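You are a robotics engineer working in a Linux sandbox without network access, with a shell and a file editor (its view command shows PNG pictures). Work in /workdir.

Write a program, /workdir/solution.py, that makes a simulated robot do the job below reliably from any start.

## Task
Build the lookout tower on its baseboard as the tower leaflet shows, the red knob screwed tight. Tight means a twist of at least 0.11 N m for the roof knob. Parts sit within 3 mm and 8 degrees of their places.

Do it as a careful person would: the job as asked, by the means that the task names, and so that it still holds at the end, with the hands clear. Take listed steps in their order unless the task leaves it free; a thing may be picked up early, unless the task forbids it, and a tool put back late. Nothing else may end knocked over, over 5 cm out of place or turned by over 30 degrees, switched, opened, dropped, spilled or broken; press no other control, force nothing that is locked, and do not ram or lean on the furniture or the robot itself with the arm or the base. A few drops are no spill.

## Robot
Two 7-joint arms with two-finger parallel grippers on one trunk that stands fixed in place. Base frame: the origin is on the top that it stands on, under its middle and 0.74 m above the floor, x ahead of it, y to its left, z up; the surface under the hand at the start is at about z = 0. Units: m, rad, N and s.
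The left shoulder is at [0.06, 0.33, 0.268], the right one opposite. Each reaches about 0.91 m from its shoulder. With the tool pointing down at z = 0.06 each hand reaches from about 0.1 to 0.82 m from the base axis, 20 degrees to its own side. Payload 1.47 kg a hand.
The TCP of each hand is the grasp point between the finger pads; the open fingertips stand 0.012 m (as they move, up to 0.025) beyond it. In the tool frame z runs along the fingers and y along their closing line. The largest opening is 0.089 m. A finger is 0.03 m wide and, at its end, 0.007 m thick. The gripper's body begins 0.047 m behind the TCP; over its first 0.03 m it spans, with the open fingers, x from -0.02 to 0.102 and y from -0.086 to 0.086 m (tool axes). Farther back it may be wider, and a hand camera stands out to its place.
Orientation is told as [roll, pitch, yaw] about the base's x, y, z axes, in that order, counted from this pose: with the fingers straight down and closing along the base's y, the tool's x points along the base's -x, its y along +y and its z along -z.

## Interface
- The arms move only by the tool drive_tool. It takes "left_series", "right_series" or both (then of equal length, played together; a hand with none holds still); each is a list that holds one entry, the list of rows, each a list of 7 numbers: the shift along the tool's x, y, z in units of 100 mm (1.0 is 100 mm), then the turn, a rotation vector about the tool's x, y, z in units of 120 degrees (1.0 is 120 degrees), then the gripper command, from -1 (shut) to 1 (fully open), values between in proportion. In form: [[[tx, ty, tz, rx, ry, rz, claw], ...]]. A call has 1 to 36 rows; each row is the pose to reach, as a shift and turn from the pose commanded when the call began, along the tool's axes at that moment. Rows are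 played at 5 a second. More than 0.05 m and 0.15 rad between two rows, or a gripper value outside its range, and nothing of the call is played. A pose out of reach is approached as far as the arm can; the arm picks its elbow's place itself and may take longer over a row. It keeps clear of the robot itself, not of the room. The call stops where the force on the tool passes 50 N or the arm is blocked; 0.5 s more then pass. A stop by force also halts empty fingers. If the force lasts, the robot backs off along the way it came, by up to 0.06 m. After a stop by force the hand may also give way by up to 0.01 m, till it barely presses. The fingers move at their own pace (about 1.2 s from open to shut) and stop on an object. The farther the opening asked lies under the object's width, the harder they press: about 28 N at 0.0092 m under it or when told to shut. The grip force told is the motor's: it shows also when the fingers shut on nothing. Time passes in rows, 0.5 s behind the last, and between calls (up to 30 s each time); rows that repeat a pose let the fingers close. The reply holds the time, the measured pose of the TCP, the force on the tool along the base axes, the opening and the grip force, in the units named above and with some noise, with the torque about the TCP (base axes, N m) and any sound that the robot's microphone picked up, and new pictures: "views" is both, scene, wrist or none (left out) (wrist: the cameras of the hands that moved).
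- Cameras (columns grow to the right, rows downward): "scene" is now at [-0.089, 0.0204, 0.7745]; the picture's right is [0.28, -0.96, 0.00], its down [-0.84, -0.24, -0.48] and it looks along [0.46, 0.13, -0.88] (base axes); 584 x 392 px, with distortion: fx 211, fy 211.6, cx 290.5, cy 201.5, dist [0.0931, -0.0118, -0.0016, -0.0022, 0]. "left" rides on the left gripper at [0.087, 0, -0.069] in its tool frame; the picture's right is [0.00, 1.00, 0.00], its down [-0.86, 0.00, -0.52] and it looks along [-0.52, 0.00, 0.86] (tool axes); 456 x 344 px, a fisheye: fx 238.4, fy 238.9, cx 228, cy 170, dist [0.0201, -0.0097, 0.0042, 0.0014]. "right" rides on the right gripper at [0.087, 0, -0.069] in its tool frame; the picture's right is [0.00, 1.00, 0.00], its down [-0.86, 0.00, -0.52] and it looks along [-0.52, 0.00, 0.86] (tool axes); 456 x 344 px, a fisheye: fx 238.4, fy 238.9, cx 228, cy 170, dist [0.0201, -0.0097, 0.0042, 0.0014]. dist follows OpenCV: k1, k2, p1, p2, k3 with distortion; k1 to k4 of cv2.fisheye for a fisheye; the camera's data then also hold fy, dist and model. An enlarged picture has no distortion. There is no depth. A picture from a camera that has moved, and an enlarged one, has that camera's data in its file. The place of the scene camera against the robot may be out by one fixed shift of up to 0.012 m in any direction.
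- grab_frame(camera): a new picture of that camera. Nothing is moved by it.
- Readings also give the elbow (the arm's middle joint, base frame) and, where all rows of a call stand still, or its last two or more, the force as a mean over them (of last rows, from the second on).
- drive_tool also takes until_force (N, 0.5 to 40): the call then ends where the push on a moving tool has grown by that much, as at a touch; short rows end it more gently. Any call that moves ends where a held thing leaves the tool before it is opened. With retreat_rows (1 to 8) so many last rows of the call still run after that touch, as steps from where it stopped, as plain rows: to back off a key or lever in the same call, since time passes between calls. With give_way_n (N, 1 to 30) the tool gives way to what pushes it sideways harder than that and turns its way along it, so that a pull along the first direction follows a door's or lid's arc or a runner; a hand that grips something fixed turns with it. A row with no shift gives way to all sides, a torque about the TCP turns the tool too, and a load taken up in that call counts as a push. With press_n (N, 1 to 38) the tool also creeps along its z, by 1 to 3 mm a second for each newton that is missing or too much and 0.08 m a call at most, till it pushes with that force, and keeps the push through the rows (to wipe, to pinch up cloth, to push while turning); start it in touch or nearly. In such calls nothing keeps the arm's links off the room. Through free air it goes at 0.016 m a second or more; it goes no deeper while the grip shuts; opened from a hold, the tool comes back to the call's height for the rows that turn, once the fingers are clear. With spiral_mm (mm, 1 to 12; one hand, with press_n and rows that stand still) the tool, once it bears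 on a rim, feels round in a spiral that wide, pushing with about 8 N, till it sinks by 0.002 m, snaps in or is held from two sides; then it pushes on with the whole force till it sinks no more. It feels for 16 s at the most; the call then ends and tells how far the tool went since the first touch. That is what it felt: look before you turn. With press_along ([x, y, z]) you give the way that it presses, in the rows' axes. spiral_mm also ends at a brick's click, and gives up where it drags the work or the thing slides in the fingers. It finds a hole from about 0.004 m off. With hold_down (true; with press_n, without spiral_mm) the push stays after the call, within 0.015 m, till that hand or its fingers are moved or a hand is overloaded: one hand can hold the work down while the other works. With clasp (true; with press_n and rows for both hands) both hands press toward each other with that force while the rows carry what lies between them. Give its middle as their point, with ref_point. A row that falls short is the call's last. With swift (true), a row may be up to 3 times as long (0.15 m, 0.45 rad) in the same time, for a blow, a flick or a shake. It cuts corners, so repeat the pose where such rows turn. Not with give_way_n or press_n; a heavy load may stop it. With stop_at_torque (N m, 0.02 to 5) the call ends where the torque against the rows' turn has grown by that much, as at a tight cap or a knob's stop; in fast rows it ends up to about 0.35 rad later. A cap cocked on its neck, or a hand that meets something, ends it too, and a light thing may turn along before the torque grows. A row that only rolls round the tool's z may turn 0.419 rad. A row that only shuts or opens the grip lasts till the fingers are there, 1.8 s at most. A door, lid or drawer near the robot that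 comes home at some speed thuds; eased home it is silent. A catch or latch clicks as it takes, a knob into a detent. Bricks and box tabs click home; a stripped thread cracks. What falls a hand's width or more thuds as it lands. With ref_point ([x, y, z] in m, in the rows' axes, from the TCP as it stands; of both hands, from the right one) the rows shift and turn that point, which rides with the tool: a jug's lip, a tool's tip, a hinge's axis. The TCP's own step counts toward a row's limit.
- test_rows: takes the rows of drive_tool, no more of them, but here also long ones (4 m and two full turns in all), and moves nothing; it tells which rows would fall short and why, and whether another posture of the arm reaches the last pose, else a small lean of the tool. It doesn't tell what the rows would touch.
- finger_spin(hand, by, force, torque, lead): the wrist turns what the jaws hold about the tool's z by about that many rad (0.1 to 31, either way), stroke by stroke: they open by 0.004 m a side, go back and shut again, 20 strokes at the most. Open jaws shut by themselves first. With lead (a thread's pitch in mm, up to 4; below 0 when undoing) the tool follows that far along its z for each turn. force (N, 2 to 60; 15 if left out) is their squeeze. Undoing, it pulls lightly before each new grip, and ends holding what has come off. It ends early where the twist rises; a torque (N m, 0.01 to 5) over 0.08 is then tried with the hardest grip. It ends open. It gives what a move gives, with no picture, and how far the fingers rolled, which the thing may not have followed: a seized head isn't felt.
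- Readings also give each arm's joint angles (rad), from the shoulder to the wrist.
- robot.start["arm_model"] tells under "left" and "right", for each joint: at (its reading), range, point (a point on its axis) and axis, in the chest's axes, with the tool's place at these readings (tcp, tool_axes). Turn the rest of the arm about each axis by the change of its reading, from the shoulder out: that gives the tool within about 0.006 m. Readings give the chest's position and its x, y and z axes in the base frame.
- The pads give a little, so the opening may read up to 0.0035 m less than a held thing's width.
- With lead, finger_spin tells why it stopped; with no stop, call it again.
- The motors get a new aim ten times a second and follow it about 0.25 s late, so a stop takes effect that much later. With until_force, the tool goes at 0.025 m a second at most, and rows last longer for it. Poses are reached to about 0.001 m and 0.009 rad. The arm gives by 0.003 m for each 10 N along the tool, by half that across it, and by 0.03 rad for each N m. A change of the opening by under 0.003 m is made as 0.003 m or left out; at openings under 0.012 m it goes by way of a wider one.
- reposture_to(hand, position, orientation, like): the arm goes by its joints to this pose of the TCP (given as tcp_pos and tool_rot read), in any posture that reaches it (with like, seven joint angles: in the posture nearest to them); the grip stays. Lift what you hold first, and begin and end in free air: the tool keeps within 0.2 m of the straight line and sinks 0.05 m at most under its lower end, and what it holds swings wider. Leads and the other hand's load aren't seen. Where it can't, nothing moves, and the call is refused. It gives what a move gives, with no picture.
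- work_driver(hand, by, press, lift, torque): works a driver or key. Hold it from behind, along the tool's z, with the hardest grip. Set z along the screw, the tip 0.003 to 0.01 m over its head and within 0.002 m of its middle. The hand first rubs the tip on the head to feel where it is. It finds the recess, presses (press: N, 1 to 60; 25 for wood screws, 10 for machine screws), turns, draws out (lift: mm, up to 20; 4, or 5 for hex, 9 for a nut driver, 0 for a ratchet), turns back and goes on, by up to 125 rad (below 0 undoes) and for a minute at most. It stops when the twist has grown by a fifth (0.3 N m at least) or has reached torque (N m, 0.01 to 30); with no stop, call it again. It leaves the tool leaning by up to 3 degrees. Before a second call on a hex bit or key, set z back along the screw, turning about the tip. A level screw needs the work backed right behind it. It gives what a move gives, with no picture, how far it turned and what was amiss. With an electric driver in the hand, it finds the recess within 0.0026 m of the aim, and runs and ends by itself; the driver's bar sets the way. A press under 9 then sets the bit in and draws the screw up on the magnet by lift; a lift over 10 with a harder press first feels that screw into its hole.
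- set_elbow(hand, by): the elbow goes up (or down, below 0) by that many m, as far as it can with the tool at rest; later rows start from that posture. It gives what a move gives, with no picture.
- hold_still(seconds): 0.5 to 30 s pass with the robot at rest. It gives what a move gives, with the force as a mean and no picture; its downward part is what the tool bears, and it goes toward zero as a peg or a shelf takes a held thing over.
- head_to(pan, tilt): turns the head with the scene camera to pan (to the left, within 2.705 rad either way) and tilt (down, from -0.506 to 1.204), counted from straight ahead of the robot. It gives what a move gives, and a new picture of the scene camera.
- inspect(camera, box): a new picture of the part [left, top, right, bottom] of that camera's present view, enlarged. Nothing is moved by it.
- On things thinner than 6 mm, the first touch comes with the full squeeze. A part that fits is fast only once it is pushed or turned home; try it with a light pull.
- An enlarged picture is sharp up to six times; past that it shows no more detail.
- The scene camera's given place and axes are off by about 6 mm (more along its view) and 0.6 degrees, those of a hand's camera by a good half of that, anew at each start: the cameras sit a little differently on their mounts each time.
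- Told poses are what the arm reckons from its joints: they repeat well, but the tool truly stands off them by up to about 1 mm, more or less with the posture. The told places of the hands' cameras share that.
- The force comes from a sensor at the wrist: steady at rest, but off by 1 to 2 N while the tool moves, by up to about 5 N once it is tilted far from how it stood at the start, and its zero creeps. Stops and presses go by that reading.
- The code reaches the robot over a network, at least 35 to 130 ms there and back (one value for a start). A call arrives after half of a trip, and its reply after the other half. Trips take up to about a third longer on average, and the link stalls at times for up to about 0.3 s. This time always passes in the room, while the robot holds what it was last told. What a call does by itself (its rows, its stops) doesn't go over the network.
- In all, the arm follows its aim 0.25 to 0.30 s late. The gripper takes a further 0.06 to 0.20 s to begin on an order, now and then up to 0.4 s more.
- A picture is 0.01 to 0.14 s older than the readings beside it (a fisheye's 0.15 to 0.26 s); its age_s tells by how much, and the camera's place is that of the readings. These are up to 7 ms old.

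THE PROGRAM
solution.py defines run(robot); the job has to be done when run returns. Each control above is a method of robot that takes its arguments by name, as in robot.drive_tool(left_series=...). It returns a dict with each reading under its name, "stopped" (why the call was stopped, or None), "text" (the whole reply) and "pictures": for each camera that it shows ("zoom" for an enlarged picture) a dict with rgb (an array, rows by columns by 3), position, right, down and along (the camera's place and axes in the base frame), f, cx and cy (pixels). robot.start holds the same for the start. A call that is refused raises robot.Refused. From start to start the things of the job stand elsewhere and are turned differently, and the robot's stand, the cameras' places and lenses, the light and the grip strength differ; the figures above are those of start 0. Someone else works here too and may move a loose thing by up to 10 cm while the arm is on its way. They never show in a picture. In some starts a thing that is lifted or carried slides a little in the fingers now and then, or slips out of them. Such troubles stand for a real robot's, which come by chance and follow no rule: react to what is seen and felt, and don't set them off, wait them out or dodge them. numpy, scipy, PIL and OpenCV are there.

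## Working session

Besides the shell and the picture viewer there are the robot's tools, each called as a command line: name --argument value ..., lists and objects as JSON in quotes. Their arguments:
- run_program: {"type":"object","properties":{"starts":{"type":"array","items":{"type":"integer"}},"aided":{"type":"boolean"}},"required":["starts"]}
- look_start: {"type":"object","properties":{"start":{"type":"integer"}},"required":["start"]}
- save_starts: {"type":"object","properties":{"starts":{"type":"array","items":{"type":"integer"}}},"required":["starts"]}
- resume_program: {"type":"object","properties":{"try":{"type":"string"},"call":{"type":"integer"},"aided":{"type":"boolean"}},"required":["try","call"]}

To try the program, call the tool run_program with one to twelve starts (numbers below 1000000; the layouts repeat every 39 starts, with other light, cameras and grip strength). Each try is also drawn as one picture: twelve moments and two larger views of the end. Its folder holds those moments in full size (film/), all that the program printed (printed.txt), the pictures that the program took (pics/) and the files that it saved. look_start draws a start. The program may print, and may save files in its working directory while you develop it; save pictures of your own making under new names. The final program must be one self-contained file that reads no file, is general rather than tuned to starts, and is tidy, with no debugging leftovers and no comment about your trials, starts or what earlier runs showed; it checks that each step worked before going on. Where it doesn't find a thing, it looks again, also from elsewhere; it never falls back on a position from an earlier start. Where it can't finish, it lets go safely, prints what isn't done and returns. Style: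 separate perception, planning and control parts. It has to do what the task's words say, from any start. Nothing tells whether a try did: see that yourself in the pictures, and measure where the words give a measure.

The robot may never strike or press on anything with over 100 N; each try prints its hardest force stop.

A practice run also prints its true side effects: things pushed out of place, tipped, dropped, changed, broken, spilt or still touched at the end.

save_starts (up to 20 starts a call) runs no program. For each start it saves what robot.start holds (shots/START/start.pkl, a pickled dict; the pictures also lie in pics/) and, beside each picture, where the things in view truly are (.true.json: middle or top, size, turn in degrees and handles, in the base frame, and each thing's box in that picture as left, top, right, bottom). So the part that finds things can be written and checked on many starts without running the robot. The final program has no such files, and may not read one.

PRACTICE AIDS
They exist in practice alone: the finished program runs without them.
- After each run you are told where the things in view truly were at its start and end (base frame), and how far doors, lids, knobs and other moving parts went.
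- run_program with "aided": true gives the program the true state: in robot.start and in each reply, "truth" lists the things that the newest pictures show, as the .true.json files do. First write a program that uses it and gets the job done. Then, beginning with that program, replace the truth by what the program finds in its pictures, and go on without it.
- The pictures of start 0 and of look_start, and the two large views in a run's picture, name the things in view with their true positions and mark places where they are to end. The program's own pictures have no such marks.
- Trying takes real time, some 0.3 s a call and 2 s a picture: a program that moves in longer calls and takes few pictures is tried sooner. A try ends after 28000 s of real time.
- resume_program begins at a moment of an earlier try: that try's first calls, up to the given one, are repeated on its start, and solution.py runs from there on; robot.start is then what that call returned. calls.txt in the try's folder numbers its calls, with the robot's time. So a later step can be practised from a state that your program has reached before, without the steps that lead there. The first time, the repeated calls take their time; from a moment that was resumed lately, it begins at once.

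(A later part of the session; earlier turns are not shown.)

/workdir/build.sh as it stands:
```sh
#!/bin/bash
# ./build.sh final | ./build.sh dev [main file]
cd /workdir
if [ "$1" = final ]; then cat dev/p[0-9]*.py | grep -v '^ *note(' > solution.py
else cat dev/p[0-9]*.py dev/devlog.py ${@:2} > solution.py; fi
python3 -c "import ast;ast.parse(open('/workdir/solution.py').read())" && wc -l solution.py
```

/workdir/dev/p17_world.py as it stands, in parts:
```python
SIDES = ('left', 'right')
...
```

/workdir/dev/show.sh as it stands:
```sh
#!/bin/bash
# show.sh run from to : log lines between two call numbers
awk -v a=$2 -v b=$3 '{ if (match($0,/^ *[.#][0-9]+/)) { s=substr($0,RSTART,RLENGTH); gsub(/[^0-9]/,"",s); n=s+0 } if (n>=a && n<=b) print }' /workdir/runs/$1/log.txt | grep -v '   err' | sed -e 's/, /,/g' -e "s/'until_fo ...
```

run_program --starts '[52,53,54,55,56,57,58,60,61,62,63,70]'

```text
start 52: the program ran to its end; ended at 1049 s after 477 calls; force stops 0; side effects: none; picture: runs/026_start52/film.png
truly, at the start (base frame, m): tower baseboard middle [0.286, 0.112, 0.018], turned 67.0 degrees; tower leg middle [0.252, 0.532, 0.067], turned -104.0 degrees; tower leg middle [0.238, 0.472, 0.067], turned -104.0 degrees; tower leg middle [0.223, 0.411, 0.067], turned -104.0 degrees; tower leg middle [0.208, 0.351, 0.067], turned -104.0 degrees; brace frame middle [0.378, 0.457, 0.022], turned -104.0 degrees; tower platform middle [0.194, -0.127, 0.061], turned 134.0 degrees; lookout room middle [0.318, -0.319, 0.031], turned 135.0 degrees; tower roof middle [0.344, -0.144, 0.027], turned -106.0 degrees; toy ladder middle [0.424, 0.333, 0.077], turned -32.0 degrees; roof knob middle [0.453, -0.331, 0.018], turned -65.0 degrees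; tower leaflet middle [0.597, -0.118, 0.133], turned -89.0 degrees; lookout board middle [0.323, -0.213, 0.005], turned -81.0 degrees; steamer leaflet middle [0.604, 0.335, 0.133], turned -90.0 degrees; trestle board middle [0.318, 0.42, 0.009], turned -104.0 degrees
truly, at the end (base frame, m): tower baseboard middle [0.286, 0.112, 0.018], turned 67.0 degrees; tower leg middle [0.292, 0.071, 0.079], turned 129.0 degrees; tower leg middle [0.319, 0.138, 0.079], turned 93.0 degrees; tower leg middle [0.252, 0.165, 0.079], turned -128.0 degrees; tower leg middle [0.225, 0.098, 0.079], turned -151.0 degrees; brace frame middle [0.272, 0.118, 0.074], turned 157.0 degrees; tower platform middle [0.272, 0.118, 0.178], turned 158.0 degrees; lookout room middle [0.273, 0.118, 0.16], turned -112.0 degrees; tower roof middle [0.273, 0.118, 0.2], turned -112.0 degrees; toy ladder middle [0.334, 0.091, 0.089], turned -113.0 degrees; roof knob middle [0.272, 0.118, 0.234], turned -38.0 degrees; long rough log middle [0.218, -0.62, 0.137], turned -91.0 degrees; long notched log middle [0.372, -0.599, 0.145], turned -91.0 degrees; short rough log middle [0.172, -0.6, 0.137], turned -92.0 degrees; longest rough log middle [0.305, -0.65, 0.137], turned -89.0 degrees; shortest rough log middle [0.125, -0.59, 0.137], turned -90.0 degrees
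truly, parts that move: mitre lock knob turns from 0 (shut) to 120 (open) degrees: -0 at the start, -0 to -0 on the way, -0 at the end
roof: the roof slipped out of the fingers
ladder: the ladder slipped out of the fingers
The tower is built.
calls 477 pics 115 cpu 114

start 53: the program ran to its end; ended at 1251 s after 578 calls; force stops 0; side effects: none; picture: runs/026_start53/film.png
truly, at the start (base frame, m): tower baseboard middle [0.307, 0.13, 0.018], turned -108.0 degrees; tower leg middle [0.247, 0.51, 0.067], turned -90.0 degrees; tower leg middle [0.247, 0.448, 0.067], turned -90.0 degrees; tower leg middle [0.247, 0.386, 0.067], turned -90.0 degrees; tower leg middle [0.247, 0.324, 0.067], turned -90.0 degrees; brace frame middle [0.387, 0.467, 0.022], turned -90.0 degrees; tower platform middle [0.185, -0.152, 0.061], turned 30.0 degrees; lookout room middle [0.245, -0.31, 0.031], turned 14.0 degrees; tower roof middle [0.363, -0.181, 0.027], turned -59.0 degrees; toy ladder middle [0.147, 0.369, 0.068], turned -83.0 degrees; roof knob middle [0.315, -0.34, 0.021], turned 87.0 degrees; tower leaflet middle [0.595, -0.164, 0.133], turned -91.0 degrees; lookout board middle [0.306, -0.269, 0.005], turned -95.0 degrees; long notched log middle [0.477, -0.65, 0.145], turned -90.0 degrees; steamer leaflet middle [0.604, 0.285, 0.133], turned -90.0 degrees; long notched log middle [0.442, -0.65, 0.145], turned -90.0 degrees
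truly, at the end (base frame, m): tower baseboard middle [0.308, 0.131, 0.018], turned -108.0 degrees; tower leg middle [0.299, 0.172, 0.079], turned 46.0 degrees; tower leg middle [0.367, 0.149, 0.079], turned 112.0 degrees; tower leg middle [0.277, 0.103, 0.079], turned 136.0 degrees; tower leg middle [0.345, 0.081, 0.079], turned 177.0 degrees; brace frame middle [0.322, 0.126, 0.074], turned -108.0 degrees; tower platform middle [0.322, 0.127, 0.178], turned 162.0 degrees; lookout room middle [0.323, 0.127, 0.16], turned 72.0 degrees; tower roof middle [0.323, 0.127, 0.2], turned 72.0 degrees; toy ladder middle [0.257, 0.148, 0.089], turned 72.0 degrees; roof knob middle [0.322, 0.127, 0.234], turned -142.0 degrees; long notched log middle [0.372, -0.649, 0.145], turned -90.0 degrees; short rough log middle [0.172, -0.65, 0.137], turned -91.0 degrees; long rough log middle [0.218, -0.67, 0.137], turned -91.0 degrees; shortest rough log middle [0.125, -0.64, 0.137], turned -90.0 degrees; long notched log middle [0.407, -0.65, 0.145], turned -91.0 degrees
truly, parts that move: mitre gauge head turns from 0 (shut) to 60 (open) degrees: -0 at the start, -0 to -0 on the way, -0 at the end
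leg 2: the leg slipped out of the fingers
knob: the knob is not where it was
The tower is built.
calls 578 pics 138 cpu 125

start 54: the program ran to its end; ended at 976 s after 441 calls; force stops 0; side effects: none; picture: runs/026_start54/film.png
truly, at the start (base frame, m): tower baseboard middle [0.321, -0.074, 0.018], turned -180.0 degrees; tower leg middle [0.219, 0.375, 0.067], turned -95.0 degrees; tower leg middle [0.214, 0.313, 0.067], turned -95.0 degrees; tower leg middle [0.208, 0.251, 0.067], turned -95.0 degrees; tower leg middle [0.203, 0.19, 0.067], turned -95.0 degrees; brace frame middle [0.355, 0.32, 0.022], turned -95.0 degrees; tower platform middle [0.212, -0.362, 0.061], turned 77.0 degrees; lookout room middle [0.176, -0.495, 0.031], turned 89.0 degrees; tower roof middle [0.368, -0.274, 0.027], turned 160.0 degrees; toy ladder middle [0.292, 0.234, 0.077], turned -152.0 degrees; roof knob middle [0.463, -0.437, 0.012], turned 22.0 degrees; tower leaflet middle [0.58, -0.299, 0.133], turned -91.0 degrees; lookout board middle [0.284, -0.382, 0.005], turned -95.0 degrees; steamer leaflet middle [0.604, 0.185, 0.133], turned -90.0 degrees; long notched log middle [0.407, -0.75, 0.145], turned -91.0 degrees; long notched log middle [0.442, -0.75, 0.145], turned -90.0 degrees
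truly, at the end (base frame, m): tower baseboard middle [0.321, -0.073, 0.018], turned 180.0 degrees; tower leg middle [0.285, -0.052, 0.079], turned -110.0 degrees; tower leg middle [0.285, -0.124, 0.079], turned -108.0 degrees; tower leg middle [0.357, -0.124, 0.079], turned 3.0 degrees; tower leg middle [0.357, -0.052, 0.079], turned -35.0 degrees; brace frame middle [0.321, -0.088, 0.074], turned 180.0 degrees; tower platform middle [0.321, -0.088, 0.178], turned -90.0 degrees; lookout room middle [0.321, -0.087, 0.16], turned 0.0 degrees; tower roof middle [0.32, -0.087, 0.2], turned -90.0 degrees; toy ladder middle [0.321, -0.02, 0.089], turned 0.0 degrees; roof knob middle [0.321, -0.088, 0.234], turned -29.0 degrees; long notched log middle [0.372, -0.749, 0.145], turned -90.0 degrees; short rough log middle [0.172, -0.75, 0.137], turned -91.0 degrees; long rough log middle [0.218, -0.77, 0.137], turned -91.0 degrees; shortest rough log middle [0.125, -0.74, 0.137], turned -90.0 degrees; mitre lock knob middle [0.017, -0.72, 0.187], turned to -0.0 degrees (shut 0.0, open 120.0)
truly, parts that move: mitre lock knob turns from 0 (shut) to 120 (open) degrees: -0 at the start, -0 to -0 on the way, -0 at the end; mitre gauge head turns from 0 (shut) to 60 (open) degrees: -0 at the start, -0 to -0 on the way, -0 at the end
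The tower is built.
calls 441 pics 99 cpu 67

start 55: the program ran to its end; ended at 1102 s after 488 calls; force stops 0; side effects: none; picture: runs/026_start55/film.png
truly, at the start (base frame, m): tower baseboard middle [0.304, -0.102, 0.018], turned 71.0 degrees; tower leg middle [0.195, 0.338, 0.067], turned -90.0 degrees; tower leg middle [0.195, 0.276, 0.067], turned -90.0 degrees; tower leg middle [0.195, 0.214, 0.067], turned -90.0 degrees; tower leg middle [0.195, 0.152, 0.067], turned -90.0 degrees; brace frame middle [0.335, 0.295, 0.022], turned -90.0 degrees; tower platform middle [0.213, -0.406, 0.061], turned 37.0 degrees; lookout room middle [0.437, -0.433, 0.031], turned -172.0 degrees; tower roof middle [0.356, -0.282, 0.027], turned 87.0 degrees; toy ladder middle [0.484, 0.163, 0.042], turned -90.0 degrees; roof knob middle [0.374, -0.504, 0.021], turned -167.0 degrees; lookout board middle [0.34, -0.393, 0.005], turned -88.0 degrees; tower leaflet middle [0.604, -0.275, 0.133], turned -90.0 degrees; long notched log middle [0.407, -0.75, 0.145], turned -91.0 degrees; long notched log middle [0.372, -0.749, 0.145], turned -90.0 degrees; long notched log middle [0.442, -0.75, 0.145], turned -90.0 degrees
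truly, at the end (base frame, m): tower baseboard middle [0.304, -0.102, 0.018], turned 71.0 degrees; tower leg middle [0.245, -0.12, 0.079], turned -130.0 degrees; tower leg middle [0.268, -0.052, 0.079], turned -7.0 degrees; tower leg middle [0.336, -0.075, 0.079], turned -4.0 degrees; tower leg middle [0.313, -0.143, 0.079], turned -101.0 degrees; brace frame middle [0.29, -0.098, 0.074], turned 71.0 degrees; tower platform middle [0.29, -0.097, 0.178], turned -108.0 degrees; lookout room middle [0.29, -0.097, 0.16], turned 71.0 degrees; tower roof middle [0.29, -0.098, 0.2], turned -18.0 degrees; toy ladder middle [0.355, -0.119, 0.089], turned 71.0 degrees; roof knob middle [0.29, -0.097, 0.234], turned -97.0 degrees; long notched log middle [0.372, -0.749, 0.145], turned -90.0 degrees; short rough log middle [0.172, -0.75, 0.137], turned -91.0 degrees; long rough log middle [0.218, -0.77, 0.137], turned -91.0 degrees; shortest rough log middle [0.125, -0.74, 0.137], turned -90.0 degrees; mitre lock knob middle [0.017, -0.72, 0.187], turned to -0.0 degrees (shut 0.0, open 120.0)
truly, parts that move: mitre lock knob turns from 0 (shut) to 120 (open) degrees: -0 at the start, -0 to -0 on the way, -0 at the end; mitre gauge head turns from 0 (shut) to 60 (open) degrees: -0 at the start, -0 to -0 on the way, -0 at the end
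lookout room: something has been moved
The tower is built.
calls 488 pics 117 cpu 161

start 56: the program ran to its end; ended at 1106 s after 488 calls; force stops 0; side effects: none; picture: runs/026_start56/film.png
truly, at the start (base frame, m): tower baseboard middle [0.259, 0.005, 0.018], turned -14.0 degrees; tower leg middle [0.179, 0.381, 0.067], turned -90.0 degrees; tower leg middle [0.179, 0.319, 0.067], turned -90.0 degrees; tower leg middle [0.18, 0.257, 0.067], turned -90.0 degrees; tower leg middle [0.18, 0.195, 0.067], turned -90.0 degrees; brace frame middle [0.319, 0.339, 0.022], turned -90.0 degrees; tower platform middle [0.187, -0.228, 0.061], turned 96.0 degrees; lookout room middle [0.241, -0.487, 0.029], turned 107.0 degrees; tower roof middle [0.386, -0.229, 0.026], turned 21.0 degrees; toy ladder middle [0.232, 0.223, 0.077], turned -31.0 degrees; roof knob middle [0.27, -0.357, 0.021], turned 140.0 degrees; tower leaflet middle [0.589, -0.259, 0.133], turned -90.0 degrees; lookout board middle [0.3, -0.352, 0.005], turned -101.0 degrees; steamer leaflet middle [0.604, 0.185, 0.133], turned -90.0 degrees; trestle board middle [0.269, 0.288, 0.009], turned -90.0 degrees
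truly, at the end (base frame, m): tower baseboard middle [0.259, 0.005, 0.018], turned -14.0 degrees; tower leg middle [0.219, -0.007, 0.079], turned -131.0 degrees; tower leg middle [0.306, 0.046, 0.079], turned -4.0 degrees; tower leg middle [0.236, 0.062, 0.079], turned -128.0 degrees; tower leg middle [0.289, -0.024, 0.079], turned 52.0 degrees; brace frame middle [0.262, 0.019, 0.074], turned -14.0 degrees; tower platform middle [0.262, 0.019, 0.178], turned 77.0 degrees; lookout room middle [0.262, 0.019, 0.16], turned -103.0 degrees; tower roof middle [0.263, 0.019, 0.2], turned -103.0 degrees; toy ladder middle [0.247, -0.047, 0.089], turned 166.0 degrees; roof knob middle [0.262, 0.019, 0.234], turned 95.0 degrees; long notched log middle [0.372, -0.749, 0.145], turned -91.0 degrees; short rough log middle [0.172, -0.75, 0.137], turned -92.0 degrees; long rough log middle [0.218, -0.77, 0.137], turned -91.0 degrees; shortest rough log middle [0.125, -0.74, 0.137], turned -90.0 degrees; long notched log middle [0.407, -0.75, 0.145], turned -91.0 degrees
truly, parts that move: mitre lock knob turns from 0 (shut) to 120 (open) degrees: -0 at the start, -0 to -0 on the way, -0 at the end
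The tower is built.
calls 488 pics 115 cpu 80

start 57: the program ran to its end; ended at 992 s after 450 calls; force stops 0; side effects: none; picture: runs/026_start57/film.png
truly, at the start (base frame, m): tower baseboard middle [0.253, 0.151, 0.018], turned 26.0 degrees; tower leg middle [0.259, 0.529, 0.067], turned -93.0 degrees; tower leg middle [0.256, 0.468, 0.067], turned -93.0 degrees; tower leg middle [0.253, 0.406, 0.067], turned -93.0 degrees; tower leg middle [0.25, 0.344, 0.067], turned -93.0 degrees; brace frame middle [0.397, 0.48, 0.022], turned -93.0 degrees; tower platform middle [0.189, -0.196, 0.061], turned -97.0 degrees; lookout room middle [0.221, -0.348, 0.031], turned -69.0 degrees; tower roof middle [0.34, -0.087, 0.027], turned 39.0 degrees; toy ladder middle [0.298, 0.462, 0.077], turned -111.0 degrees; roof knob middle [0.411, -0.231, 0.021], turned 38.0 degrees; steamer leaflet middle [0.604, 0.335, 0.133], turned -90.0 degrees; tower leaflet middle [0.595, -0.137, 0.133], turned -88.0 degrees; trestle board middle [0.344, 0.432, 0.009], turned -93.0 degrees; lookout board middle [0.283, -0.221, 0.005], turned -79.0 degrees
truly, at the end (base frame, m): tower baseboard middle [0.251, 0.148, 0.018], turned 23.0 degrees; tower leg middle [0.227, 0.114, 0.079], turned -176.0 degrees; tower leg middle [0.198, 0.18, 0.079], turned 109.0 degrees; tower leg middle [0.263, 0.209, 0.079], turned -177.0 degrees; tower leg middle [0.292, 0.143, 0.079], turned -137.0 degrees; brace frame middle [0.245, 0.162, 0.074], turned -156.0 degrees; tower platform middle [0.245, 0.162, 0.178], turned 114.0 degrees; lookout room middle [0.245, 0.162, 0.16], turned -156.0 degrees; tower roof middle [0.245, 0.162, 0.2], turned 24.0 degrees; toy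 ladder middle [0.272, 0.099, 0.089], turned -156.0 degrees; roof knob middle [0.245, 0.162, 0.234], turned 87.0 degrees; long rough log middle [0.218, -0.62, 0.137], turned -91.0 degrees; long notched log middle [0.372, -0.599, 0.145], turned -91.0 degrees; short rough log middle [0.172, -0.6, 0.137], turned -92.0 degrees; longest rough log middle [0.305, -0.65, 0.137], turned -89.0 degrees; shortest rough log middle [0.125, -0.59, 0.137], turned -90.0 degrees
truly, parts that move: mitre lock knob turns from 0 (shut) to 120 (open) degrees: -0 at the start, -0 to -0 on the way, -0 at the end; mitre gauge head turns from 0 (shut) to 60 (open) degrees: -0 at the start, -0 to -0 on the way, -0 at the end
lookout room: something has been moved
The tower is built.
calls 450 pics 109 cpu 62

start 58: the program ran to its end; ended at 1156 s after 539 calls; force stops 0; side effects: none; picture: runs/026_start58/film.png
truly, at the start (base frame, m): tower baseboard middle [0.268, 0.098, 0.018], turned 59.0 degrees; tower leg middle [0.188, 0.474, 0.067], turned -70.0 degrees; tower leg middle [0.21, 0.415, 0.067], turned -70.0 degrees; tower leg middle [0.231, 0.357, 0.067], turned -70.0 degrees; tower leg middle [0.252, 0.299, 0.067], turned -70.0 degrees; brace frame middle [0.335, 0.481, 0.022], turned -70.0 degrees; tower platform middle [0.195, -0.202, 0.061], turned 43.0 degrees; lookout room middle [0.177, -0.349, 0.031], turned -123.0 degrees; tower roof middle [0.377, -0.128, 0.027], turned -98.0 degrees; toy ladder middle [0.353, 0.394, 0.077], turned 96.0 degrees; roof knob middle [0.338, -0.246, 0.021], turned -12.0 degrees; tower leaflet middle [0.579, -0.184, 0.133], turned -91.0 degrees; steamer leaflet middle [0.604, 0.285, 0.133], turned -90.0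 degrees; lookout board middle [0.308, -0.24, 0.005], turned -86.0 degrees; long notched log middle [0.477, -0.65, 0.145], turned -90.0 degrees; long notched log middle [0.442, -0.65, 0.145], turned -90.0 degrees
truly, at the end (base frame, m): tower baseboard middle [0.268, 0.098, 0.018], turned 59.0 degrees; tower leg middle [0.205, 0.093, 0.079], turned -141.0 degrees; tower leg middle [0.242, 0.155, 0.079], turned 159.0 degrees; tower leg middle [0.304, 0.118, 0.079], turned 166.0 degrees; tower leg middle [0.267, 0.057, 0.079], turned 171.0 degrees; brace frame middle [0.255, 0.106, 0.074], turned -121.0 degrees; tower platform middle [0.255, 0.106, 0.178], turned 59.0 degrees; lookout room middle [0.255, 0.106, 0.16], turned -121.0 degrees; tower roof middle [0.255, 0.106, 0.2], turned -120.0 degrees; toy ladder middle [0.313, 0.071, 0.089], turned 59.0 degrees; roof knob middle [0.255, 0.106, 0.234], turned -145.0 degrees; long notched log middle [0.372, -0.649, 0.145], turned -90.0 degrees; short rough log middle [0.172, -0.65, 0.137], turned -91.0 degrees; long rough log middle [0.218, -0.67, 0.137], turned -91.0 degrees; shortest rough log middle [0.125, -0.64, 0.137], turned -90.0 degrees; long notched log middle [0.407, -0.65, 0.145], turned -91.0 degrees
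truly, parts that move: mitre lock knob turns from 0 (shut) to 120 (open) degrees: -0 at the start, -0 to -0 on the way, -0 at the end; mitre gauge head turns from 0 (shut) to 60 (open) degrees: -0 at the start, -0 to -0 on the way, -0 at the end
leg 2: the leg slipped out of the fingers
lookout room: something has been moved
lookout room: the lookout room is not where it was
The tower is built.
calls 539 pics 131 cpu 80

start 60: the program ran to its end; ended at 1143 s after 498 calls; force stops 0; side effects: none; picture: runs/026_start60/film.png
truly, at the start (base frame, m): tower baseboard middle [0.348, 0.088, 0.018], turned 114.0 degrees; tower leg middle [0.221, 0.539, 0.067], turned -86.0 degrees; tower leg middle [0.226, 0.477, 0.067], turned -86.0 degrees; tower leg middle [0.231, 0.416, 0.067], turned -86.0 degrees; tower leg middle [0.236, 0.354, 0.067], turned -86.0 degrees; brace frame middle [0.364, 0.507, 0.022], turned -86.0 degrees; tower platform middle [0.195, -0.139, 0.061], turned -171.0 degrees; lookout room middle [0.177, -0.248, 0.031], turned 171.0 degrees; tower roof middle [0.411, -0.184, 0.027], turned 88.0 degrees; toy ladder middle [0.511, 0.385, 0.07], turned 157.0 degrees; roof knob middle [0.477, -0.31, 0.012], turned 147.0 degrees; tower leaflet middle [0.588, -0.076, 0.133], turned -89.0 degrees; lookout board middle [0.294, -0.198, 0.005], turned -97.0 degrees; steamer leaflet middle [0.604, 0.385, 0.133], turned -90.0 degrees; trestle board middle [0.318, 0.453, 0.009], turned -86.0 degrees
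truly, at the end (base frame, m): tower baseboard middle [0.348, 0.088, 0.018], turned 114.0 degrees; tower leg middle [0.382, 0.063, 0.079], turned -91.0 degrees; tower leg middle [0.353, 0.129, 0.079], turned 67.0 degrees; tower leg middle [0.287, 0.1, 0.079], turned 94.0 degrees; tower leg middle [0.316, 0.034, 0.079], turned 128.0 degrees; brace frame middle [0.335, 0.082, 0.074], turned 114.0 degrees; tower platform middle [0.335, 0.082, 0.178], turned -66.0 degrees; lookout room middle [0.335, 0.082, 0.16], turned 24.0 degrees; tower roof middle [0.335, 0.081, 0.2], turned 114.0 degrees; toy ladder middle [0.397, 0.109, 0.089], turned 114.0 degrees; roof knob middle [0.335, 0.082, 0.234], turned -34.0 degrees; long rough log middle [0.218, -0.57, 0.137], turned -91.0 degrees; long notched log middle [0.372, -0.549, 0.145], turned -91.0 degrees; short rough log middle [0.172, -0.55, 0.137], turned -92.0 degrees; longest rough log middle [0.305, -0.6, 0.137], turned -89.0 degrees; long notched log middle [0.407, -0.55, 0.145], turned -91.0 degrees
truly, parts that move: mitre gauge head turns from 0 (shut) to 60 (open) degrees: -0 at the start, -0 to -0 on the way, -0 at the end
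The tower is built.
calls 498 pics 119 cpu 170

start 61: the program ran to its end; ended at 1072 s after 475 calls; force stops 0; side effects: none; picture: runs/026_start61/film.png
truly, at the start (base frame, m): tower baseboard middle [0.347, 0.062, 0.018], turned -169.0 degrees; tower leg middle [0.208, 0.477, 0.067], turned -98.0 degrees; tower leg middle [0.199, 0.416, 0.067], turned -98.0 degrees; tower leg middle [0.19, 0.355, 0.067], turned -98.0 degrees; tower leg middle [0.182, 0.293, 0.067], turned -98.0 degrees; brace frame middle [0.341, 0.415, 0.022], turned -98.0 degrees; tower platform middle [0.26, -0.173, 0.061], turned -173.0 degrees; lookout room middle [0.179, -0.367, 0.031], turned 80.0 degrees; tower roof middle [0.405, -0.173, 0.027], turned 41.0 degrees; toy ladder middle [0.403, 0.237, 0.077], turned 159.0 degrees; roof knob middle [0.389, -0.281, 0.021], turned 91.0 degrees; steamer leaflet middle [0.604, 0.285, 0.133], turned -90.0 degrees; tower leaflet middle [0.587, -0.205, 0.133], turned -88.0 degrees; lookout board middle [0.306, -0.268, 0.005], turned -87.0 degrees; trestle board middle [0.284, 0.373, 0.009], turned -98.0 degrees
truly, at the end (base frame, m): tower baseboard middle [0.347, 0.062, 0.018], turned -170.0 degrees; tower leg middle [0.379, 0.089, 0.079], turned -120.0 degrees; tower leg middle [0.308, 0.076, 0.079], turned -97.0 degrees; tower leg middle [0.321, 0.005, 0.079], turned 85.0 degrees; tower leg middle [0.392, 0.019, 0.079], turned 120.0 degrees; brace frame middle [0.35, 0.047, 0.074], turned -170.0 degrees; tower platform middle [0.35, 0.047, 0.178], turned -79.0 degrees; lookout room middle [0.351, 0.047, 0.16], turned 101.0 degrees; tower roof middle [0.351, 0.047, 0.2], turned -79.0 degrees;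 toy ladder middle [0.338, 0.114, 0.089], turned -169.0 degrees; roof knob middle [0.35, 0.047, 0.234], turned -29.0 degrees; long notched log middle [0.372, -0.649, 0.145], turned -90.0 degrees; short rough log middle [0.172, -0.65, 0.137], turned -91.0 degrees; long rough log middle [0.218, -0.67, 0.137], turned -91.0 degrees; shortest rough log middle [0.125, -0.64, 0.137], turned -90.0 degrees; long notched log middle [0.407, -0.65, 0.145], turned -91.0 degrees
truly, parts that move: mitre lock knob turns from 0 (shut) to 120 (open) degrees: -0 at the start, -0 to -0 on the way, -0 at the end; mitre gauge head turns from 0 (shut) to 60 (open) degrees: -0 at the start, -0 to -0 on the way, -0 at the end
roof: something has been moved
The tower is built.
calls 475 pics 114 cpu 71

start 62: the program ran to its end; ended at 1028 s after 455 calls; force stops 0; side effects: none; picture: runs/026_start62/film.png
truly, at the start (base frame, m): tower baseboard middle [0.311, 0.177, 0.018], turned 179.0 degrees; tower leg middle [0.247, 0.611, 0.067], turned -89.0 degrees; tower leg middle [0.248, 0.549, 0.067], turned -89.0 degrees; tower leg middle [0.249, 0.487, 0.067], turned -89.0 degrees; tower leg middle [0.25, 0.425, 0.067], turned -89.0 degrees; brace frame middle [0.388, 0.57, 0.022], turned -89.0 degrees; tower platform middle [0.392, -0.262, 0.061], turned 97.0 degrees; lookout room middle [0.231, -0.153, 0.031], turned 9.0 degrees; tower roof middle [0.346, -0.122, 0.027], turned -114.0 degrees; toy ladder middle [0.472, 0.459, 0.077], turned -75.0 degrees; roof knob middle [0.225, -0.307, 0.021], turned -44.0 degrees; tower leaflet middle [0.604, -0.075, 0.133], turned -90.0 degrees; lookout board middle [0.316, -0.151, 0.005], turned -73.0 degrees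; trestle board middle [0.339, 0.52, 0.009], turned -89.0 degrees
truly, at the end (base frame, m): tower baseboard middle [0.32, 0.177, 0.018], turned 171.0 degrees; tower leg middle [0.359, 0.192, 0.079], turned -28.0 degrees; tower leg middle [0.288, 0.203, 0.079], turned 144.0 degrees; tower leg middle [0.277, 0.132, 0.079], turned 149.0 degrees; tower leg middle [0.348, 0.121, 0.079], turned 85.0 degrees; brace frame middle [0.318, 0.162, 0.074], turned 171.0 degrees; tower platform middle [0.318, 0.162, 0.178], turned 171.0 degrees; lookout room middle [0.318, 0.162, 0.16], turned 171.0 degrees; tower roof middle [0.318, 0.162, 0.2], turned -99.0 degrees; toy ladder middle [0.328, 0.23, 0.089], turned -9.0 degrees; roof knob middle [0.318, 0.162, 0.234], turned 143.0 degrees; long rough log middle [0.218, -0.57, 0.137], turned -91.0 degrees; long notched log middle [0.372, -0.549, 0.145], turned -91.0 degrees; short rough log middle [0.172, -0.55, 0.137], turned -92.0 degrees; longest rough log middle [0.305, -0.6, 0.137], turned -89.0 degrees; long notched log middle [0.407, -0.55, 0.145], turned -91.0 degrees
truly, parts that move: mitre gauge head turns from 0 (shut) to 60 (open) degrees: -0 at the start, -0 to -0 on the way, -0 at the end
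ladder: the ladder slipped out of the fingers
The tower is built.
calls 455 pics 107 cpu 120

start 63: the program ran to its end; ended at 1174 s after 537 calls; force stops 0; side effects: none; picture: runs/026_start63/film.png
truly, at the start (base frame, m): tower baseboard middle [0.293, 0.047, 0.018], turned 126.0 degrees; tower leg middle [0.201, 0.474, 0.067], turned -75.0 degrees; tower leg middle [0.217, 0.414, 0.067], turned -75.0 degrees; tower leg middle [0.233, 0.355, 0.067], turned -75.0 degrees; tower leg middle [0.25, 0.295, 0.067], turned -75.0 degrees; brace frame middle [0.347, 0.47, 0.022], turned -75.0 degrees; tower platform middle [0.205, -0.161, 0.061], turned 88.0 degrees; lookout room middle [0.255, -0.362, 0.031], turned -165.0 degrees; tower roof middle [0.364, -0.155, 0.027], turned 18.0 degrees; toy ladder middle [0.33, 0.343, 0.077], turned -173.0 degrees; roof knob middle [0.333, -0.306, 0.021], turned 128.0 degrees; tower leaflet middle [0.578, -0.18, 0.133], turned -95.0 degrees; steamer leaflet middle [0.604, 0.285, 0.133], turned -90.0 degrees; trestle board middle [0.312, 0.408, 0.009], turned -75.0 degrees; lookout board middle [0.284, -0.256, 0.005], turned -97.0 degrees
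truly, at the end (base frame, m): tower baseboard middle [0.292, 0.048, 0.018], turned 127.0 degrees; tower leg middle [0.33, 0.032, 0.079], turned 175.0 degrees; tower leg middle [0.229, 0.046, 0.079], turned -168.0 degrees; tower leg middle [0.273, -0.012, 0.079], turned -171.0 degrees; tower leg middle [0.287, 0.089, 0.079], turned 170.0 degrees; brace frame middle [0.28, 0.039, 0.074], turned 127.0 degrees; tower platform middle [0.28, 0.038, 0.178], turned -53.0 degrees; lookout room middle [0.279, 0.039, 0.16], turned 127.0 degrees; tower roof middle [0.279, 0.038, 0.2], turned 37.0 degrees; toy ladder middle [0.334, 0.08, 0.089], turned -54.0 degrees; roof knob middle [0.28, 0.038, 0.234], turned -98.0 degrees; long notched log middle [0.372, -0.649, 0.145], turned -91.0 degrees; short rough log middle [0.172, -0.65, 0.137], turned -92.0 degrees; long rough log middle [0.218, -0.67, 0.137], turned -91.0 degrees; shortest rough log middle [0.125, -0.64, 0.137], turned -90.0 degrees; long notched log middle [0.407, -0.65, 0.145], turned -91.0 degrees
truly, parts that move: mitre lock knob turns from 0 (shut) to 120 (open) degrees: -0 at the start, -0 to -0 on the way, -0 at the end
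leg 2: the hand met something
leg 2: the hand met something
leg 2: the hand met something
The tower is built.
calls 537 pics 126 cpu 172

start 70: the program ran to its end; ended at 940 s after 414 calls; force stops 0; side effects: none; picture: runs/026_start70/film.png
truly, at the start (base frame, m): tower baseboard middle [0.328, -0.021, 0.018], turned -2.0 degrees; tower leg middle [0.251, 0.395, 0.067], turned -100.0 degrees; tower leg middle [0.24, 0.334, 0.067], turned -100.0 degrees; tower leg middle [0.23, 0.273, 0.067], turned -100.0 degrees; tower leg middle [0.219, 0.212, 0.067], turned -100.0 degrees; brace frame middle [0.381, 0.329, 0.022], turned -100.0 degrees; tower platform middle [0.24, -0.275, 0.061], turned -26.0 degrees; lookout room middle [0.31, -0.445, 0.031], turned -166.0 degrees; tower roof middle [0.42, -0.242, 0.027], turned -178.0 degrees; toy ladder middle [0.43, 0.19, 0.077], turned 79.0 degrees; roof knob middle [0.336, -0.37, 0.021], turned -130.0 degrees; tower leaflet middle [0.604, -0.275, 0.133], turned -90.0 degrees; lookout board middle [0.318, -0.328, 0.005], turned -102.0 degrees; steamer leaflet middle [0.604, 0.185, 0.133], turned -90.0 degrees; trestle board middle [0.324, 0.288, 0.009], turned -100.0 degrees; long notched log middle [0.477, -0.751, 0.145], turned -90.0 degrees
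truly, at the end (base frame, m): tower baseboard middle [0.328, -0.021, 0.018], turned -2.0 degrees; tower leg middle [0.291, -0.041, 0.079], turned 60.0 degrees; tower leg middle [0.365, 0.029, 0.079], turned -17.0 degrees; tower leg middle [0.294, 0.031, 0.079], turned -68.0 degrees; tower leg middle [0.363, -0.043, 0.079], turned -14.0 degrees; brace frame middle [0.328, -0.006, 0.074], turned -2.0 degrees; tower platform middle [0.328, -0.006, 0.178], turned 89.0 degrees; lookout room middle [0.328, -0.005, 0.16], turned 178.0 degrees; tower roof middle [0.328, -0.005, 0.2], turned 88.0 degrees; toy ladder middle [0.325, -0.074, 0.089], turned -2.0 degrees; roof knob middle [0.328, -0.006, 0.234], turned -8.0 degrees; long notched log middle [0.372, -0.749, 0.145], turned -91.0 degrees; short rough log middle [0.172, -0.75, 0.137], turned -92.0 degrees; long rough log middle [0.218, -0.77, 0.137], turned -91.0 degrees; shortest rough log middle [0.125, -0.74, 0.137], turned -90.0 degrees; mitre lock knob middle [0.017, -0.72, 0.187], turned to -0.0 degrees (shut 0.0, open 120.0)
truly, parts that move: mitre lock knob turns from 0 (shut) to 120 (open) degrees: -0 at the start, -0 to -0 on the way, -0 at the end
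The tower is built.
calls 414 pics 99 cpu 68
```

```bash
cd /workdir; for s in 62 57; do echo == $s; grep -E '^#[0-9]+ (tower|transfer|TROUBLE|spin)' runs/026_start$s/log.txt | awk '/ tower /{ gsub(/[\[\],]/," "); if ($3*$3+$4*$4<0.8 && $6*$6<0.5) next } {print}' | cut -c1-130; done; echo == 63; grep -E '^#[0-9]+ (transfer|TROUBLE|find|leaflet)' runs/026_start63/log.txt | sed -n '13,26p' | cut -c1-150
```

```text
== 62
#66 transfer leg 1 leg at [0.247 0.611 0.067] tilt 0 left 0deg/42/0.0>0deg/42/0.0
#97 transfer leg 2 leg at [0.248 0.548 0.067] tilt 0 left 15deg/42/0.0>15deg/42/0.0
#118 tower  0.11 1.21 0.01  0.1546 0.87
#127 transfer leg 3 leg at [0.248 0.486 0.067] tilt 0 left 15deg/42/0.0>15deg/42/0.0
#158 tower  -1.22 -0.51 0.01  0.04288 0.89
#158 transfer leg 4 leg at [0.25  0.424 0.067] tilt 0 left 15deg/42/0.2>15deg/42/0.0
#179 tower  1.68 0.39 0.01  0.06439 0.86
#188 tower  -2.12 -0.48 0.01  -0.06748 0.85
#188 transfer brace frame brace frame at [0.388 0.57  0.022] tilt 1 left 1deg/52/0.0>0deg/52/0.0
#209 tower  0.68 0.7 0.  -0.162 0.88
#218 transfer platform platform at [ 0.392 -0.262  0.061] tilt 0 right 0deg/40/0.0>0deg/40/0.0
#249 tower  0.99 0.65 0.  -0.06294 0.85
#249 transfer lookout room lookout room at [ 0.231 -0.153  0.031] tilt 0 left 0deg/84/0.6>0deg/84/0.3
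#273 tower  -1.29 -0.73 0.  0.2712 0.8
#283 transfer roof roof at [ 0.346 -0.122  0.027] tilt 0 right 0deg/56/0.0>0deg/56/0.0
#305 tower  1.47 0.92 0.  -0.05072 0.86
#314 transfer knob knob at [ 0.225 -0.307  0.022] tilt 79 left 17deg/54/1.6>70deg/54/0.8 REST[ 0.38 -0.22]
#342 transfer knob knob at [ 0.38  -0.224  0.026] tilt 0 right 0deg/54/0.1>0deg/54/0.0
#371 spin False [315.4,160.8,260.2]
#373 spin False [315.5,160.1,253.2]
#375 spin True [315.5,161.8,254.4]
#379 tower  9.15 0.17 -0.  -8.113 0.79
#379 transfer ladder ladder at [0.473 0.458 0.077] tilt 0 left 30deg/68/0.9>30deg/68/0.1
#392 TROUBLE ladder the ladder slipped out of the fingers
#402 tower  -1.19 -0.87 0.13  -0.134 0.67
#411 transfer ladder ladder at [0.47  0.458 0.077] tilt 0 left 0deg/68/1.0>0deg/68/0.6
== 57
#70 transfer leg 1 leg at [0.258 0.53  0.067] tilt 0 left 0deg/42/0.2>0deg/42/0.2
#101 transfer leg 2 leg at [0.25  0.344 0.067] tilt 0 left 15deg/42/0.4>15deg/42/0.0
#131 transfer leg 3 leg at [0.253 0.406 0.067] tilt 0 left 15deg/42/0.5>15deg/42/0.0
#161 transfer leg 4 leg at [0.256 0.468 0.067] tilt 0 left 15deg/42/0.6>15deg/42/0.2
#191 transfer brace frame brace frame at [0.396 0.48  0.022] tilt 1 left 1deg/52/0.0>0deg/52/0.2
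#221 transfer platform platform at [ 0.189 -0.196  0.061] tilt 0 right 15deg/40/0.9>15deg/40/0.1
#252 transfer lookout room lookout room at [ 0.221 -0.349  0.031] tilt 0 right 30deg/84/1.9>30deg/84/0.1
#257 TROUBLE lookout room something has been moved
#285 transfer lookout room lookout room at [ 0.221 -0.349  0.031] tilt 0 right 30deg/84/3.4>30deg/84/0.1
#316 transfer roof roof at [ 0.34  -0.088  0.027] tilt 0 right 0deg/56/0.0>0deg/56/0.1
#346 transfer knob knob at [ 0.408 -0.229  0.022] tilt 80 right 40deg/54/0.9>40deg/54/0.1 REST[ 0.38 -0.23]
#371 transfer knob knob at [ 0.38  -0.233  0.026] tilt 0 right 0deg/54/0.1>0deg/54/0.2
#399 spin False [244.3,164.7,260.2]
#401 spin False [245.4,165.5,251.8]
#403 spin True [245.1,164.7,253.2]
#407 tower  -1.31 -3.47 0.01  -1.644 0.76
#407 transfer ladder ladder at [0.297 0.461 0.077] tilt 0 left 15deg/68/0.0>15deg/68/0.0
#431 tower  -1.62 0.23 -0.  -0.2225 0.86
== 63
#69 find knob 0.77 (array([ 0.3223, -0.2935,  0.0189]), np.float64(83.68863428173552))
#69 find ladder 0.68 (array([0.3308, 0.3422, 0.0088]), np.float64(0.5463228886585588))
#80 transfer leg 1 leg at [0.201 0.475 0.067] tilt 0 left 15deg/42/0.2>15deg/42/0.0
#112 transfer leg 2 leg at [0.25  0.295 0.067] tilt 0 left 15deg/42/0.3>15deg/42/0.0
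#133 TROUBLE leg 2 the hand met something
#163 TROUBLE leg 2 the hand met something
#172 TROUBLE leg 2 the hand met something
#190 find leg 0.04 (array([0.2772, 0.0143, 0.1464]), np.float64(4.804091118544854))
#199 find leg 0.84 (array([0.3995, 0.2353, 0.0001]), np.float64(0.030629232317159402))
#199 transfer leg 2 leg at [0.399 0.235 0.058] tilt 0 left 0deg/42/0.0>0deg/42/0.5
#229 transfer leg 3 leg at [0.217 0.415 0.067] tilt 0 left 15deg/42/0.7>15deg/42/0.0
#260 transfer leg 4 leg at [0.233 0.355 0.067] tilt 0 left 15deg/42/0.8>15deg/42/0.0
#291 transfer brace frame brace frame at [0.347 0.469 0.022] tilt 1 left 1deg/52/0.0>0deg/52/0.0
#321 transfer platform platform at [ 0.204 -0.161  0.061] tilt 0 right 15deg/40/0.3>15deg/40/0.1
```

```bash
cd /workdir; dev/show.sh 026_start62 362 379 330; echo; dev/show.sh 026_start63 128 176 200 | grep -v 'repos r'
```

```text
    .362 t=690.5 drive r n=3 {uf: 7} p=[0.3111,0.1619,0.2849] r=[-0.004,-0.018,3.127] F=[-0.1,-0.2,-0.6] T=[0.04,-0.01,0.0] w=0.0256 
    .363 t=691.3 drive r n=1 {uf: 7} p=[0.311,0.1617,0.2824] r=[-0.002,-0.018,3.127] F=[0.2,-0.4,-0.6] T=[0.07,0.04,0.0] w=0.0256 
#365 load 0.95 [-0.01,-0.33,0.19] [-0.01,-0.16,0.]
#365 tower [0.11,-0.01,0.] -0.08744 0.79
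    .366 t=693.8 drive r n=1 {uf: 7} p=[0.3114,0.1607,0.2705] r=[-0.002,-0.018,3.127] F=[0.0,-0.4,-0.4] T=[0.06,0.0,0.0] w=0.0256 
#368 load 0.94 [0.09,0.05,0.24] [0.,0.02,-0.]
#368 tower [0.14,0.09,0.] 0.03735 0.81
    .369 t=696.0 drive r n=1 {uf: 7} p=[0.3118,0.1615,0.2711] r=[-0.002,-0.018,3.127] F=[0.0,-0.4,-0.6] T=[0.06,0.01,0.0] w=0.0256 
    .370 t=698.2 drive r n=9 {uf: 4.5} p=[0.3117,0.1622,0.2612] r=[-0.002,-0.016,3.127] F=[-0.4,-0.5,0.4] T=[0.01,-0.05,0.0] w=0.0256 stopped in row 8 (right hand): the force on the tool changed by as much as was asked; the commanded pose now lies on the row's line,as far along as the tool got
#370 short knob -0.6 [-0.1,0.49]
    .371 t=761.1 finge r n=0 {'by': 18.0,'lead': 1.5,'torque': 0.16} p=[0.3154,0.1608,0.2602] r=[0.0,0.0,1.548] F=[-0.1,-0.4,-0.9] T=[0.07,-0.02,0.0] w=0.038 fingers rolled: 17.279 / strokes: 7
#371 spin False [315.4,160.8,260.2]
    .372 t=762.0 drive r n=1 {uf: 7} p=[0.3154,0.1608,0.254] r=[0.0,0.0,1.546] F=[0.0,-0.3,-0.9] T=[0.06,0.01,0.0] w=0.038 
    .373 t=823.9 finge r n=0 {'by': 18.0,'lead': 1.5,'torque': 0.16} p=[0.3155,0.1601,0.2532] r=[-0.001,-0.014,1.548] F=[0.3,-0.2,-1.0] T=[0.04,0.05,0.0] w=0.038 fingers rolled: 15.708 / strokes: 6
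#373 spin False [315.5,160.1,253.2]
    .374 t=824.7 drive r n=1 {uf: 7} p=[0.3158,0.1599,0.2539] r=[0.002,0.002,1.548] F=[0.1,-0.3,-0.9] T=[0.06,0.01,0.0] w=0.038 
    .375 t=861.3 finge r n=0 {'by': 18.0,'lead': 1.5,'torque': 0.16} p=[0.3155,0.1618,0.2544] r=[0.007,0.0,3.039] F=[0.3,-0.3,-0.8] T=[0.05,0.06,0.0] w=0.038 fingers rolled: 5.515 / strokes: 4 / stopped: the twist at the wrist rose to the torque asked for
#375 spin True [315.5,161.8,254.4]
    .376 t=862.3 drive r n=1  p=[0.3155,0.1617,0.2544] r=[0.007,0.0,3.039] F=[0.3,-0.3,-0.7] T=[0.05,0.04,-0.01] w=0.054 
    .377 t=865.1 drive r n=6 {uf: 15} p=[0.3155,0.1615,0.3089] r=[0.007,0.0,3.039] F=[0.0,-0.5,-0.5] T=[0.08,0.0,0.0] w=0.054 
#379 tower [9.15,0.17,-0.] -8.113 0.79
#379 seat knob [-0.5,0.06,-0.95] 0.5 0.89
#379 transfer ladder ladder at [0.473 0.458 0.077] tilt 0 left 30deg/68/0.9>30deg/68/0.1

#129 around baseboard 0.87
    .130 t=251.8 drive l n=12 {uf: 7} p=[0.2864,0.0865,0.1615] r=[-0.002,-0.256,0.372] F=[0.3,-0.5,-0.6] T=[0.07,0.03,0.02] w=0.0136 stopped in row 11 (left hand): the force on the tool changed by as 
    .131 t=253.4 drive l n=2 {uf: 7} p=[0.2857,0.0875,0.1483] r=[-0.003,-0.265,0.363] F=[0.7,-0.8,-2.3] T=[0.09,-0.01,0.04] w=0.0136 stopped in row 2 (left hand): the force on the tool changed by as m
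    .132 t=254.6 drive l n=1 {uf: 7} p=[0.2865,0.0865,0.1471] r=[-0.002,-0.257,0.37] F=[0.3,-1.0,-0.4] T=[0.06,0.04,0.03] w=0.0136 stopped in row 1 (left hand): the force on the tool changed by as muc
    .133 t=255.7 drive l n=1 {uf: 7} p=[0.2863,0.0869,0.1467] r=[0.005,-0.265,0.36] F=[0.3,-0.6,-0.4] T=[0.07,0.05,0.02] w=0.0136 stopped in row 1 (left hand): the force on the tool changed by as much
#133 TROUBLE leg 2 the hand met something
    .134 t=262.0 drive l n=9 {uf: 15} p=[0.2862,0.0879,0.2885] r=[0.005,-0.265,0.36] F=[0.3,-0.5,-0.8] T=[0.07,0.02,0.02] w=0.0136 
    .135 t=264.7 repos l n=0  p=[0.2593,0.4843,0.4607] r=[0.002,0.004,-3.136] F=[0.4,-0.4,-0.6] T=[0.06,0.06,0.0] w=0.0136 
#144 tower [-0.31,1.38,0.06] 0.6876 0.88
#144 seat leg 1 [0.22,0.1,0.56] 0.2 0.94
#153 review [0.29,0.09,0.02] []
#155 load 0.57 [-9.1,0.28,-4.05] [-0.04,-17.37,0.]
    .158 t=294.6 repos l n=0  p=[0.4194,0.3727,0.2765] r=[0.004,-0.26,1.306] F=[0.3,-0.6,-0.6] T=[0.09,0.03,0.01] w=0.0136 
#161 around brace frame 0.88
#161 around leg 0.76
#161 around leg 0.82
#161 around ladder 0.78
    .162 t=302.7 drive l n=12 {uf: 7} p=[0.4208,0.373,0.1357] r=[-0.002,-0.262,1.311] F=[0.2,-0.2,-0.6] T=[0.03,0.02,0.01] w=0.0136 stopped in row 12 (left hand): the force on the tool changed by as m
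    .163 t=304.0 drive l n=2 {uf: 7} p=[0.4196,0.3728,0.135] r=[0.002,-0.258,1.309] F=[0.2,-0.4,-0.6] T=[0.08,0.02,0.01] w=0.0136 stopped in row 2 (left hand): the force on the tool changed by as much
#163 TROUBLE leg 2 the hand met something
    .164 t=310.3 drive l n=9 {uf: 15} p=[0.4185,0.3737,0.2761] r=[0.0,-0.258,1.309] F=[0.4,-0.5,-0.6] T=[0.07,0.04,0.02] w=0.0136 
#166 load 0.7 [-12.22,0.37,-0.92] [-0.11,-18.23,0.01]
    .167 t=317.0 repos l n=0  p=[0.4205,0.1562,0.2868] r=[0.0,-0.262,-1.834] F=[0.1,-0.3,-0.5] T=[0.02,0.01,0.0] w=0.0136 
#170 around baseboard 0.85
    .171 t=326.0 drive l n=14 {uf: 7} p=[0.4212,0.1566,0.1244] r=[0.002,-0.262,-1.834] F=[0.4,-0.5,-0.2] T=[0.04,0.0,-0.02] w=0.0136 stopped in row 14 (left hand): the force on the tool changed by as 
    .172 t=327.1 drive l n=2 {uf: 7} p=[0.4208,0.1562,0.124] r=[0.0,-0.262,-1.834] F=[0.5,-0.5,-0.3] T=[0.03,0.03,-0.01] w=0.0136 stopped in row 2 (left hand): the force on the tool changed by as much
#172 TROUBLE leg 2 the hand met something
    .173 t=334.3 drive l n=12 {uf: 15} p=[0.4196,0.1561,0.2868] r=[0.0,-0.262,-1.834] F=[0.2,-0.4,-0.8] T=[0.03,0.03,0.0] w=0.0136 
#175 load 0.55 [9.21,0.62,12.92] [-0.29,-16.21,0.03]
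    .176 t=340.0 drive l n=5 {uf: 7} p=[0.4004,0.2369,0.2873] r=[-0.004,-0.255,-1.833] F=[0.4,-0.4,-0.6] T=[0.05,0.06,-0.02] w=0.0136 
```

```bash
cd /workdir; cat dev/m_knob.py | head -40; for d in runs/02[2-46]*; do awk -v d=$(basename $d) '/spin True/{f=1} f&&/^#[0-9]+ tower/{print d,$3,$4; exit}' $d/log.txt; done | awk '{printf "%s %s %.1f; ",substr($1,10),$2,$3}'; echo; grep -h -o 'fingers rolled: [-0-9.]* / strokes: [0-9]* / stopped.*' runs/02[2-46]*/log.txt | sed 's/.*stopped//' | sort | uniq -c
```

```text
import numpy as np
def run(robot):
    side='left'
    def show(r): print(r['t'], r[side+'_tcp_pos'], r[side+'_tool_rot'], r[side+'_wrist_force'], r[side+'_ft_torque'], r[side+'_width'], (r['stopped'] or '')[:60], [l for l in r['text'].split('\n') if l.startswith(('fingers','strokes','sound','heard','micro'))])
    def tr():
        t=robot.inspect(camera=side, box=[150,150,300,300]).get('truth')
        print([(x['name'][-5:],x['centre'],x['yaw']) for x in t or [] if x['name'] in ('roof knob','tower baseboard','tower platform')])
    o=0.038/0.089*2-1
    show(robot.drive_tool(left_series=[[[0,0,0.05,0,0,0,o],[0,0,0.11,0,0,0,o]]]))
    show(robot.drive_tool(left_series=[[[0,0,0,0,0,0,-1]]])); tr()
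    for k in range(6):
        r=robot.drive_tool(left_series=[[[0,0,0,0,0,0.05/2.094,-1]]*3]); show(r)
    tr()
    show(robot.drive_tool(left_series=[[[0,0,0,0,0,0,o]]]))
    for T in (0.2,0.3):
        r=robot.finger_spin(hand=side, by=1.5, lead=1.5, torque=T); show(r); tr()
16 [-0.84,0.4,-0.01] 0.2; 18 [-0.21,-1.72,0.02] 0.1; 19 [-2.56,-1.38,0.01] -2.0; 22 [-0.52,0.08,0.] 0.5; 26 [-0.87,-0.45,0.01] 0.2; 29 [-0.67,-0.49,-0.] -0.1; 30 [-0.23,0.28,0.] -0.1; 32 [-0.59,1.12,0.] -0.1; 35 [0.72,0.57,0.01] 0.0; 4 [-1.71,-1.1,0.01] -0.6; 6 [-0.9,-0.26,-0.] -0.1; 15 [-0.06,-0.61,0.] -0.2; 23 [-0.12,-0.6,0.01] 1.0; 24 [-1.72,-1.4,0.01] -1.8; 31 [-0.99,-0.08,0.01] 0.2; 36 [-0.2,-0.38,0.] -0.1; 39 [2.44,-0.,0.] -2.0; 41 [-0.14,-0.2,0.01] -0.0; 44 [-0.05,-0.83,0.] 0.5; 59 [-0.52,-0.81,-0.01] -0.1; 77 [-0.61,-1.21,0.02] -0.3; 27 [-0.28,-0.03,-0.] -0.8; 28 [0.27,-1.46,0.] 0.4; 40 [-0.09,-0.51,-0.] 0.1; 42 [-3.83,-0.07,0.01] -3.1; 43 [0.5,-2.24,0.01] 0.5; 45 [0.07,-0.95,0.] -0.3; 46 [-0.67,-0.93,0.01] -0.2; 47 [0.32,0.25,0.01] 0.4; 48 [-0.52,-1.67,0.01] -0.5; 49 [-0.79,0.28,0.] 0.2; 50 [0.04,-0.58,-0.01] -0.1; 51 [-0.36,-0.83,0.] -0.0; 52 [-0.76,-0.6,0.01] 0.6; 53 [0.15,0.68,-0.] -0.5; 54 [-1.11,0.39,-0.] -0.3; 55 [-1.12,-0.99,-0.] 0.4; 56 [-0.85,-0.06,0.01] 0.0; 57 [-1.31,-3.47,0.01] -1.6; 58 [0.28,-1.21,0.01] 0.2; 60 [0.01,-1.24,0.02] 0.3; 61 [0.18,0.53,-0.01] 0.0; 62 [9.15,0.17,-0.] -8.1; 63 [-0.21,0.23,0.01] -0.3; 70 [-0.96,-0.05,0.01] 0.5; 
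     45 : the twist at the wrist rose to the torque asked for
```

```bash
cd /workdir; cat > dev/m_knob2.py <<'E'

def run(robot):
    side = min(SIDES, key=lambda s: robot.start[s + '_tcp_pos'][2])
    def drive(rows, **o): return robot.drive_tool(**{side + '_series': [rows]}, **o)
    def tr():
        t = robot.grab_frame(camera='scene').get('truth')
        return [(x['name'][-4:], x['yaw']) for x in t or [] if x['name'] in ('roof knob', 'tower baseboard')]
    def show(tag):
        r = robot.hold_still(seconds=3.0)
        print(tag, r[side + '_tool_rot'][2], r[side + '_wrist_force'], r[side + '_ft_torque'][2], tr())
    show('open')
    drive([[0, 0, 0, 0, 0, 0, -1]]); show('shut')
    for k in range(6):
        drive([[0, 0, 0, 0, 0, 0.035 / 2.094, -1]] * 2); show('turn')
    drive([[0, 0, 0.05, 0, 0, 0, -1]] * 2); show('press')
    for k in range(6):
        drive([[0, 0, 0, 0, 0, 0.035 / 2.094, -1]] * 2); show('turn')
E
./build.sh dev dev/m_knob2.py
```

```text
2754 solution.py
```

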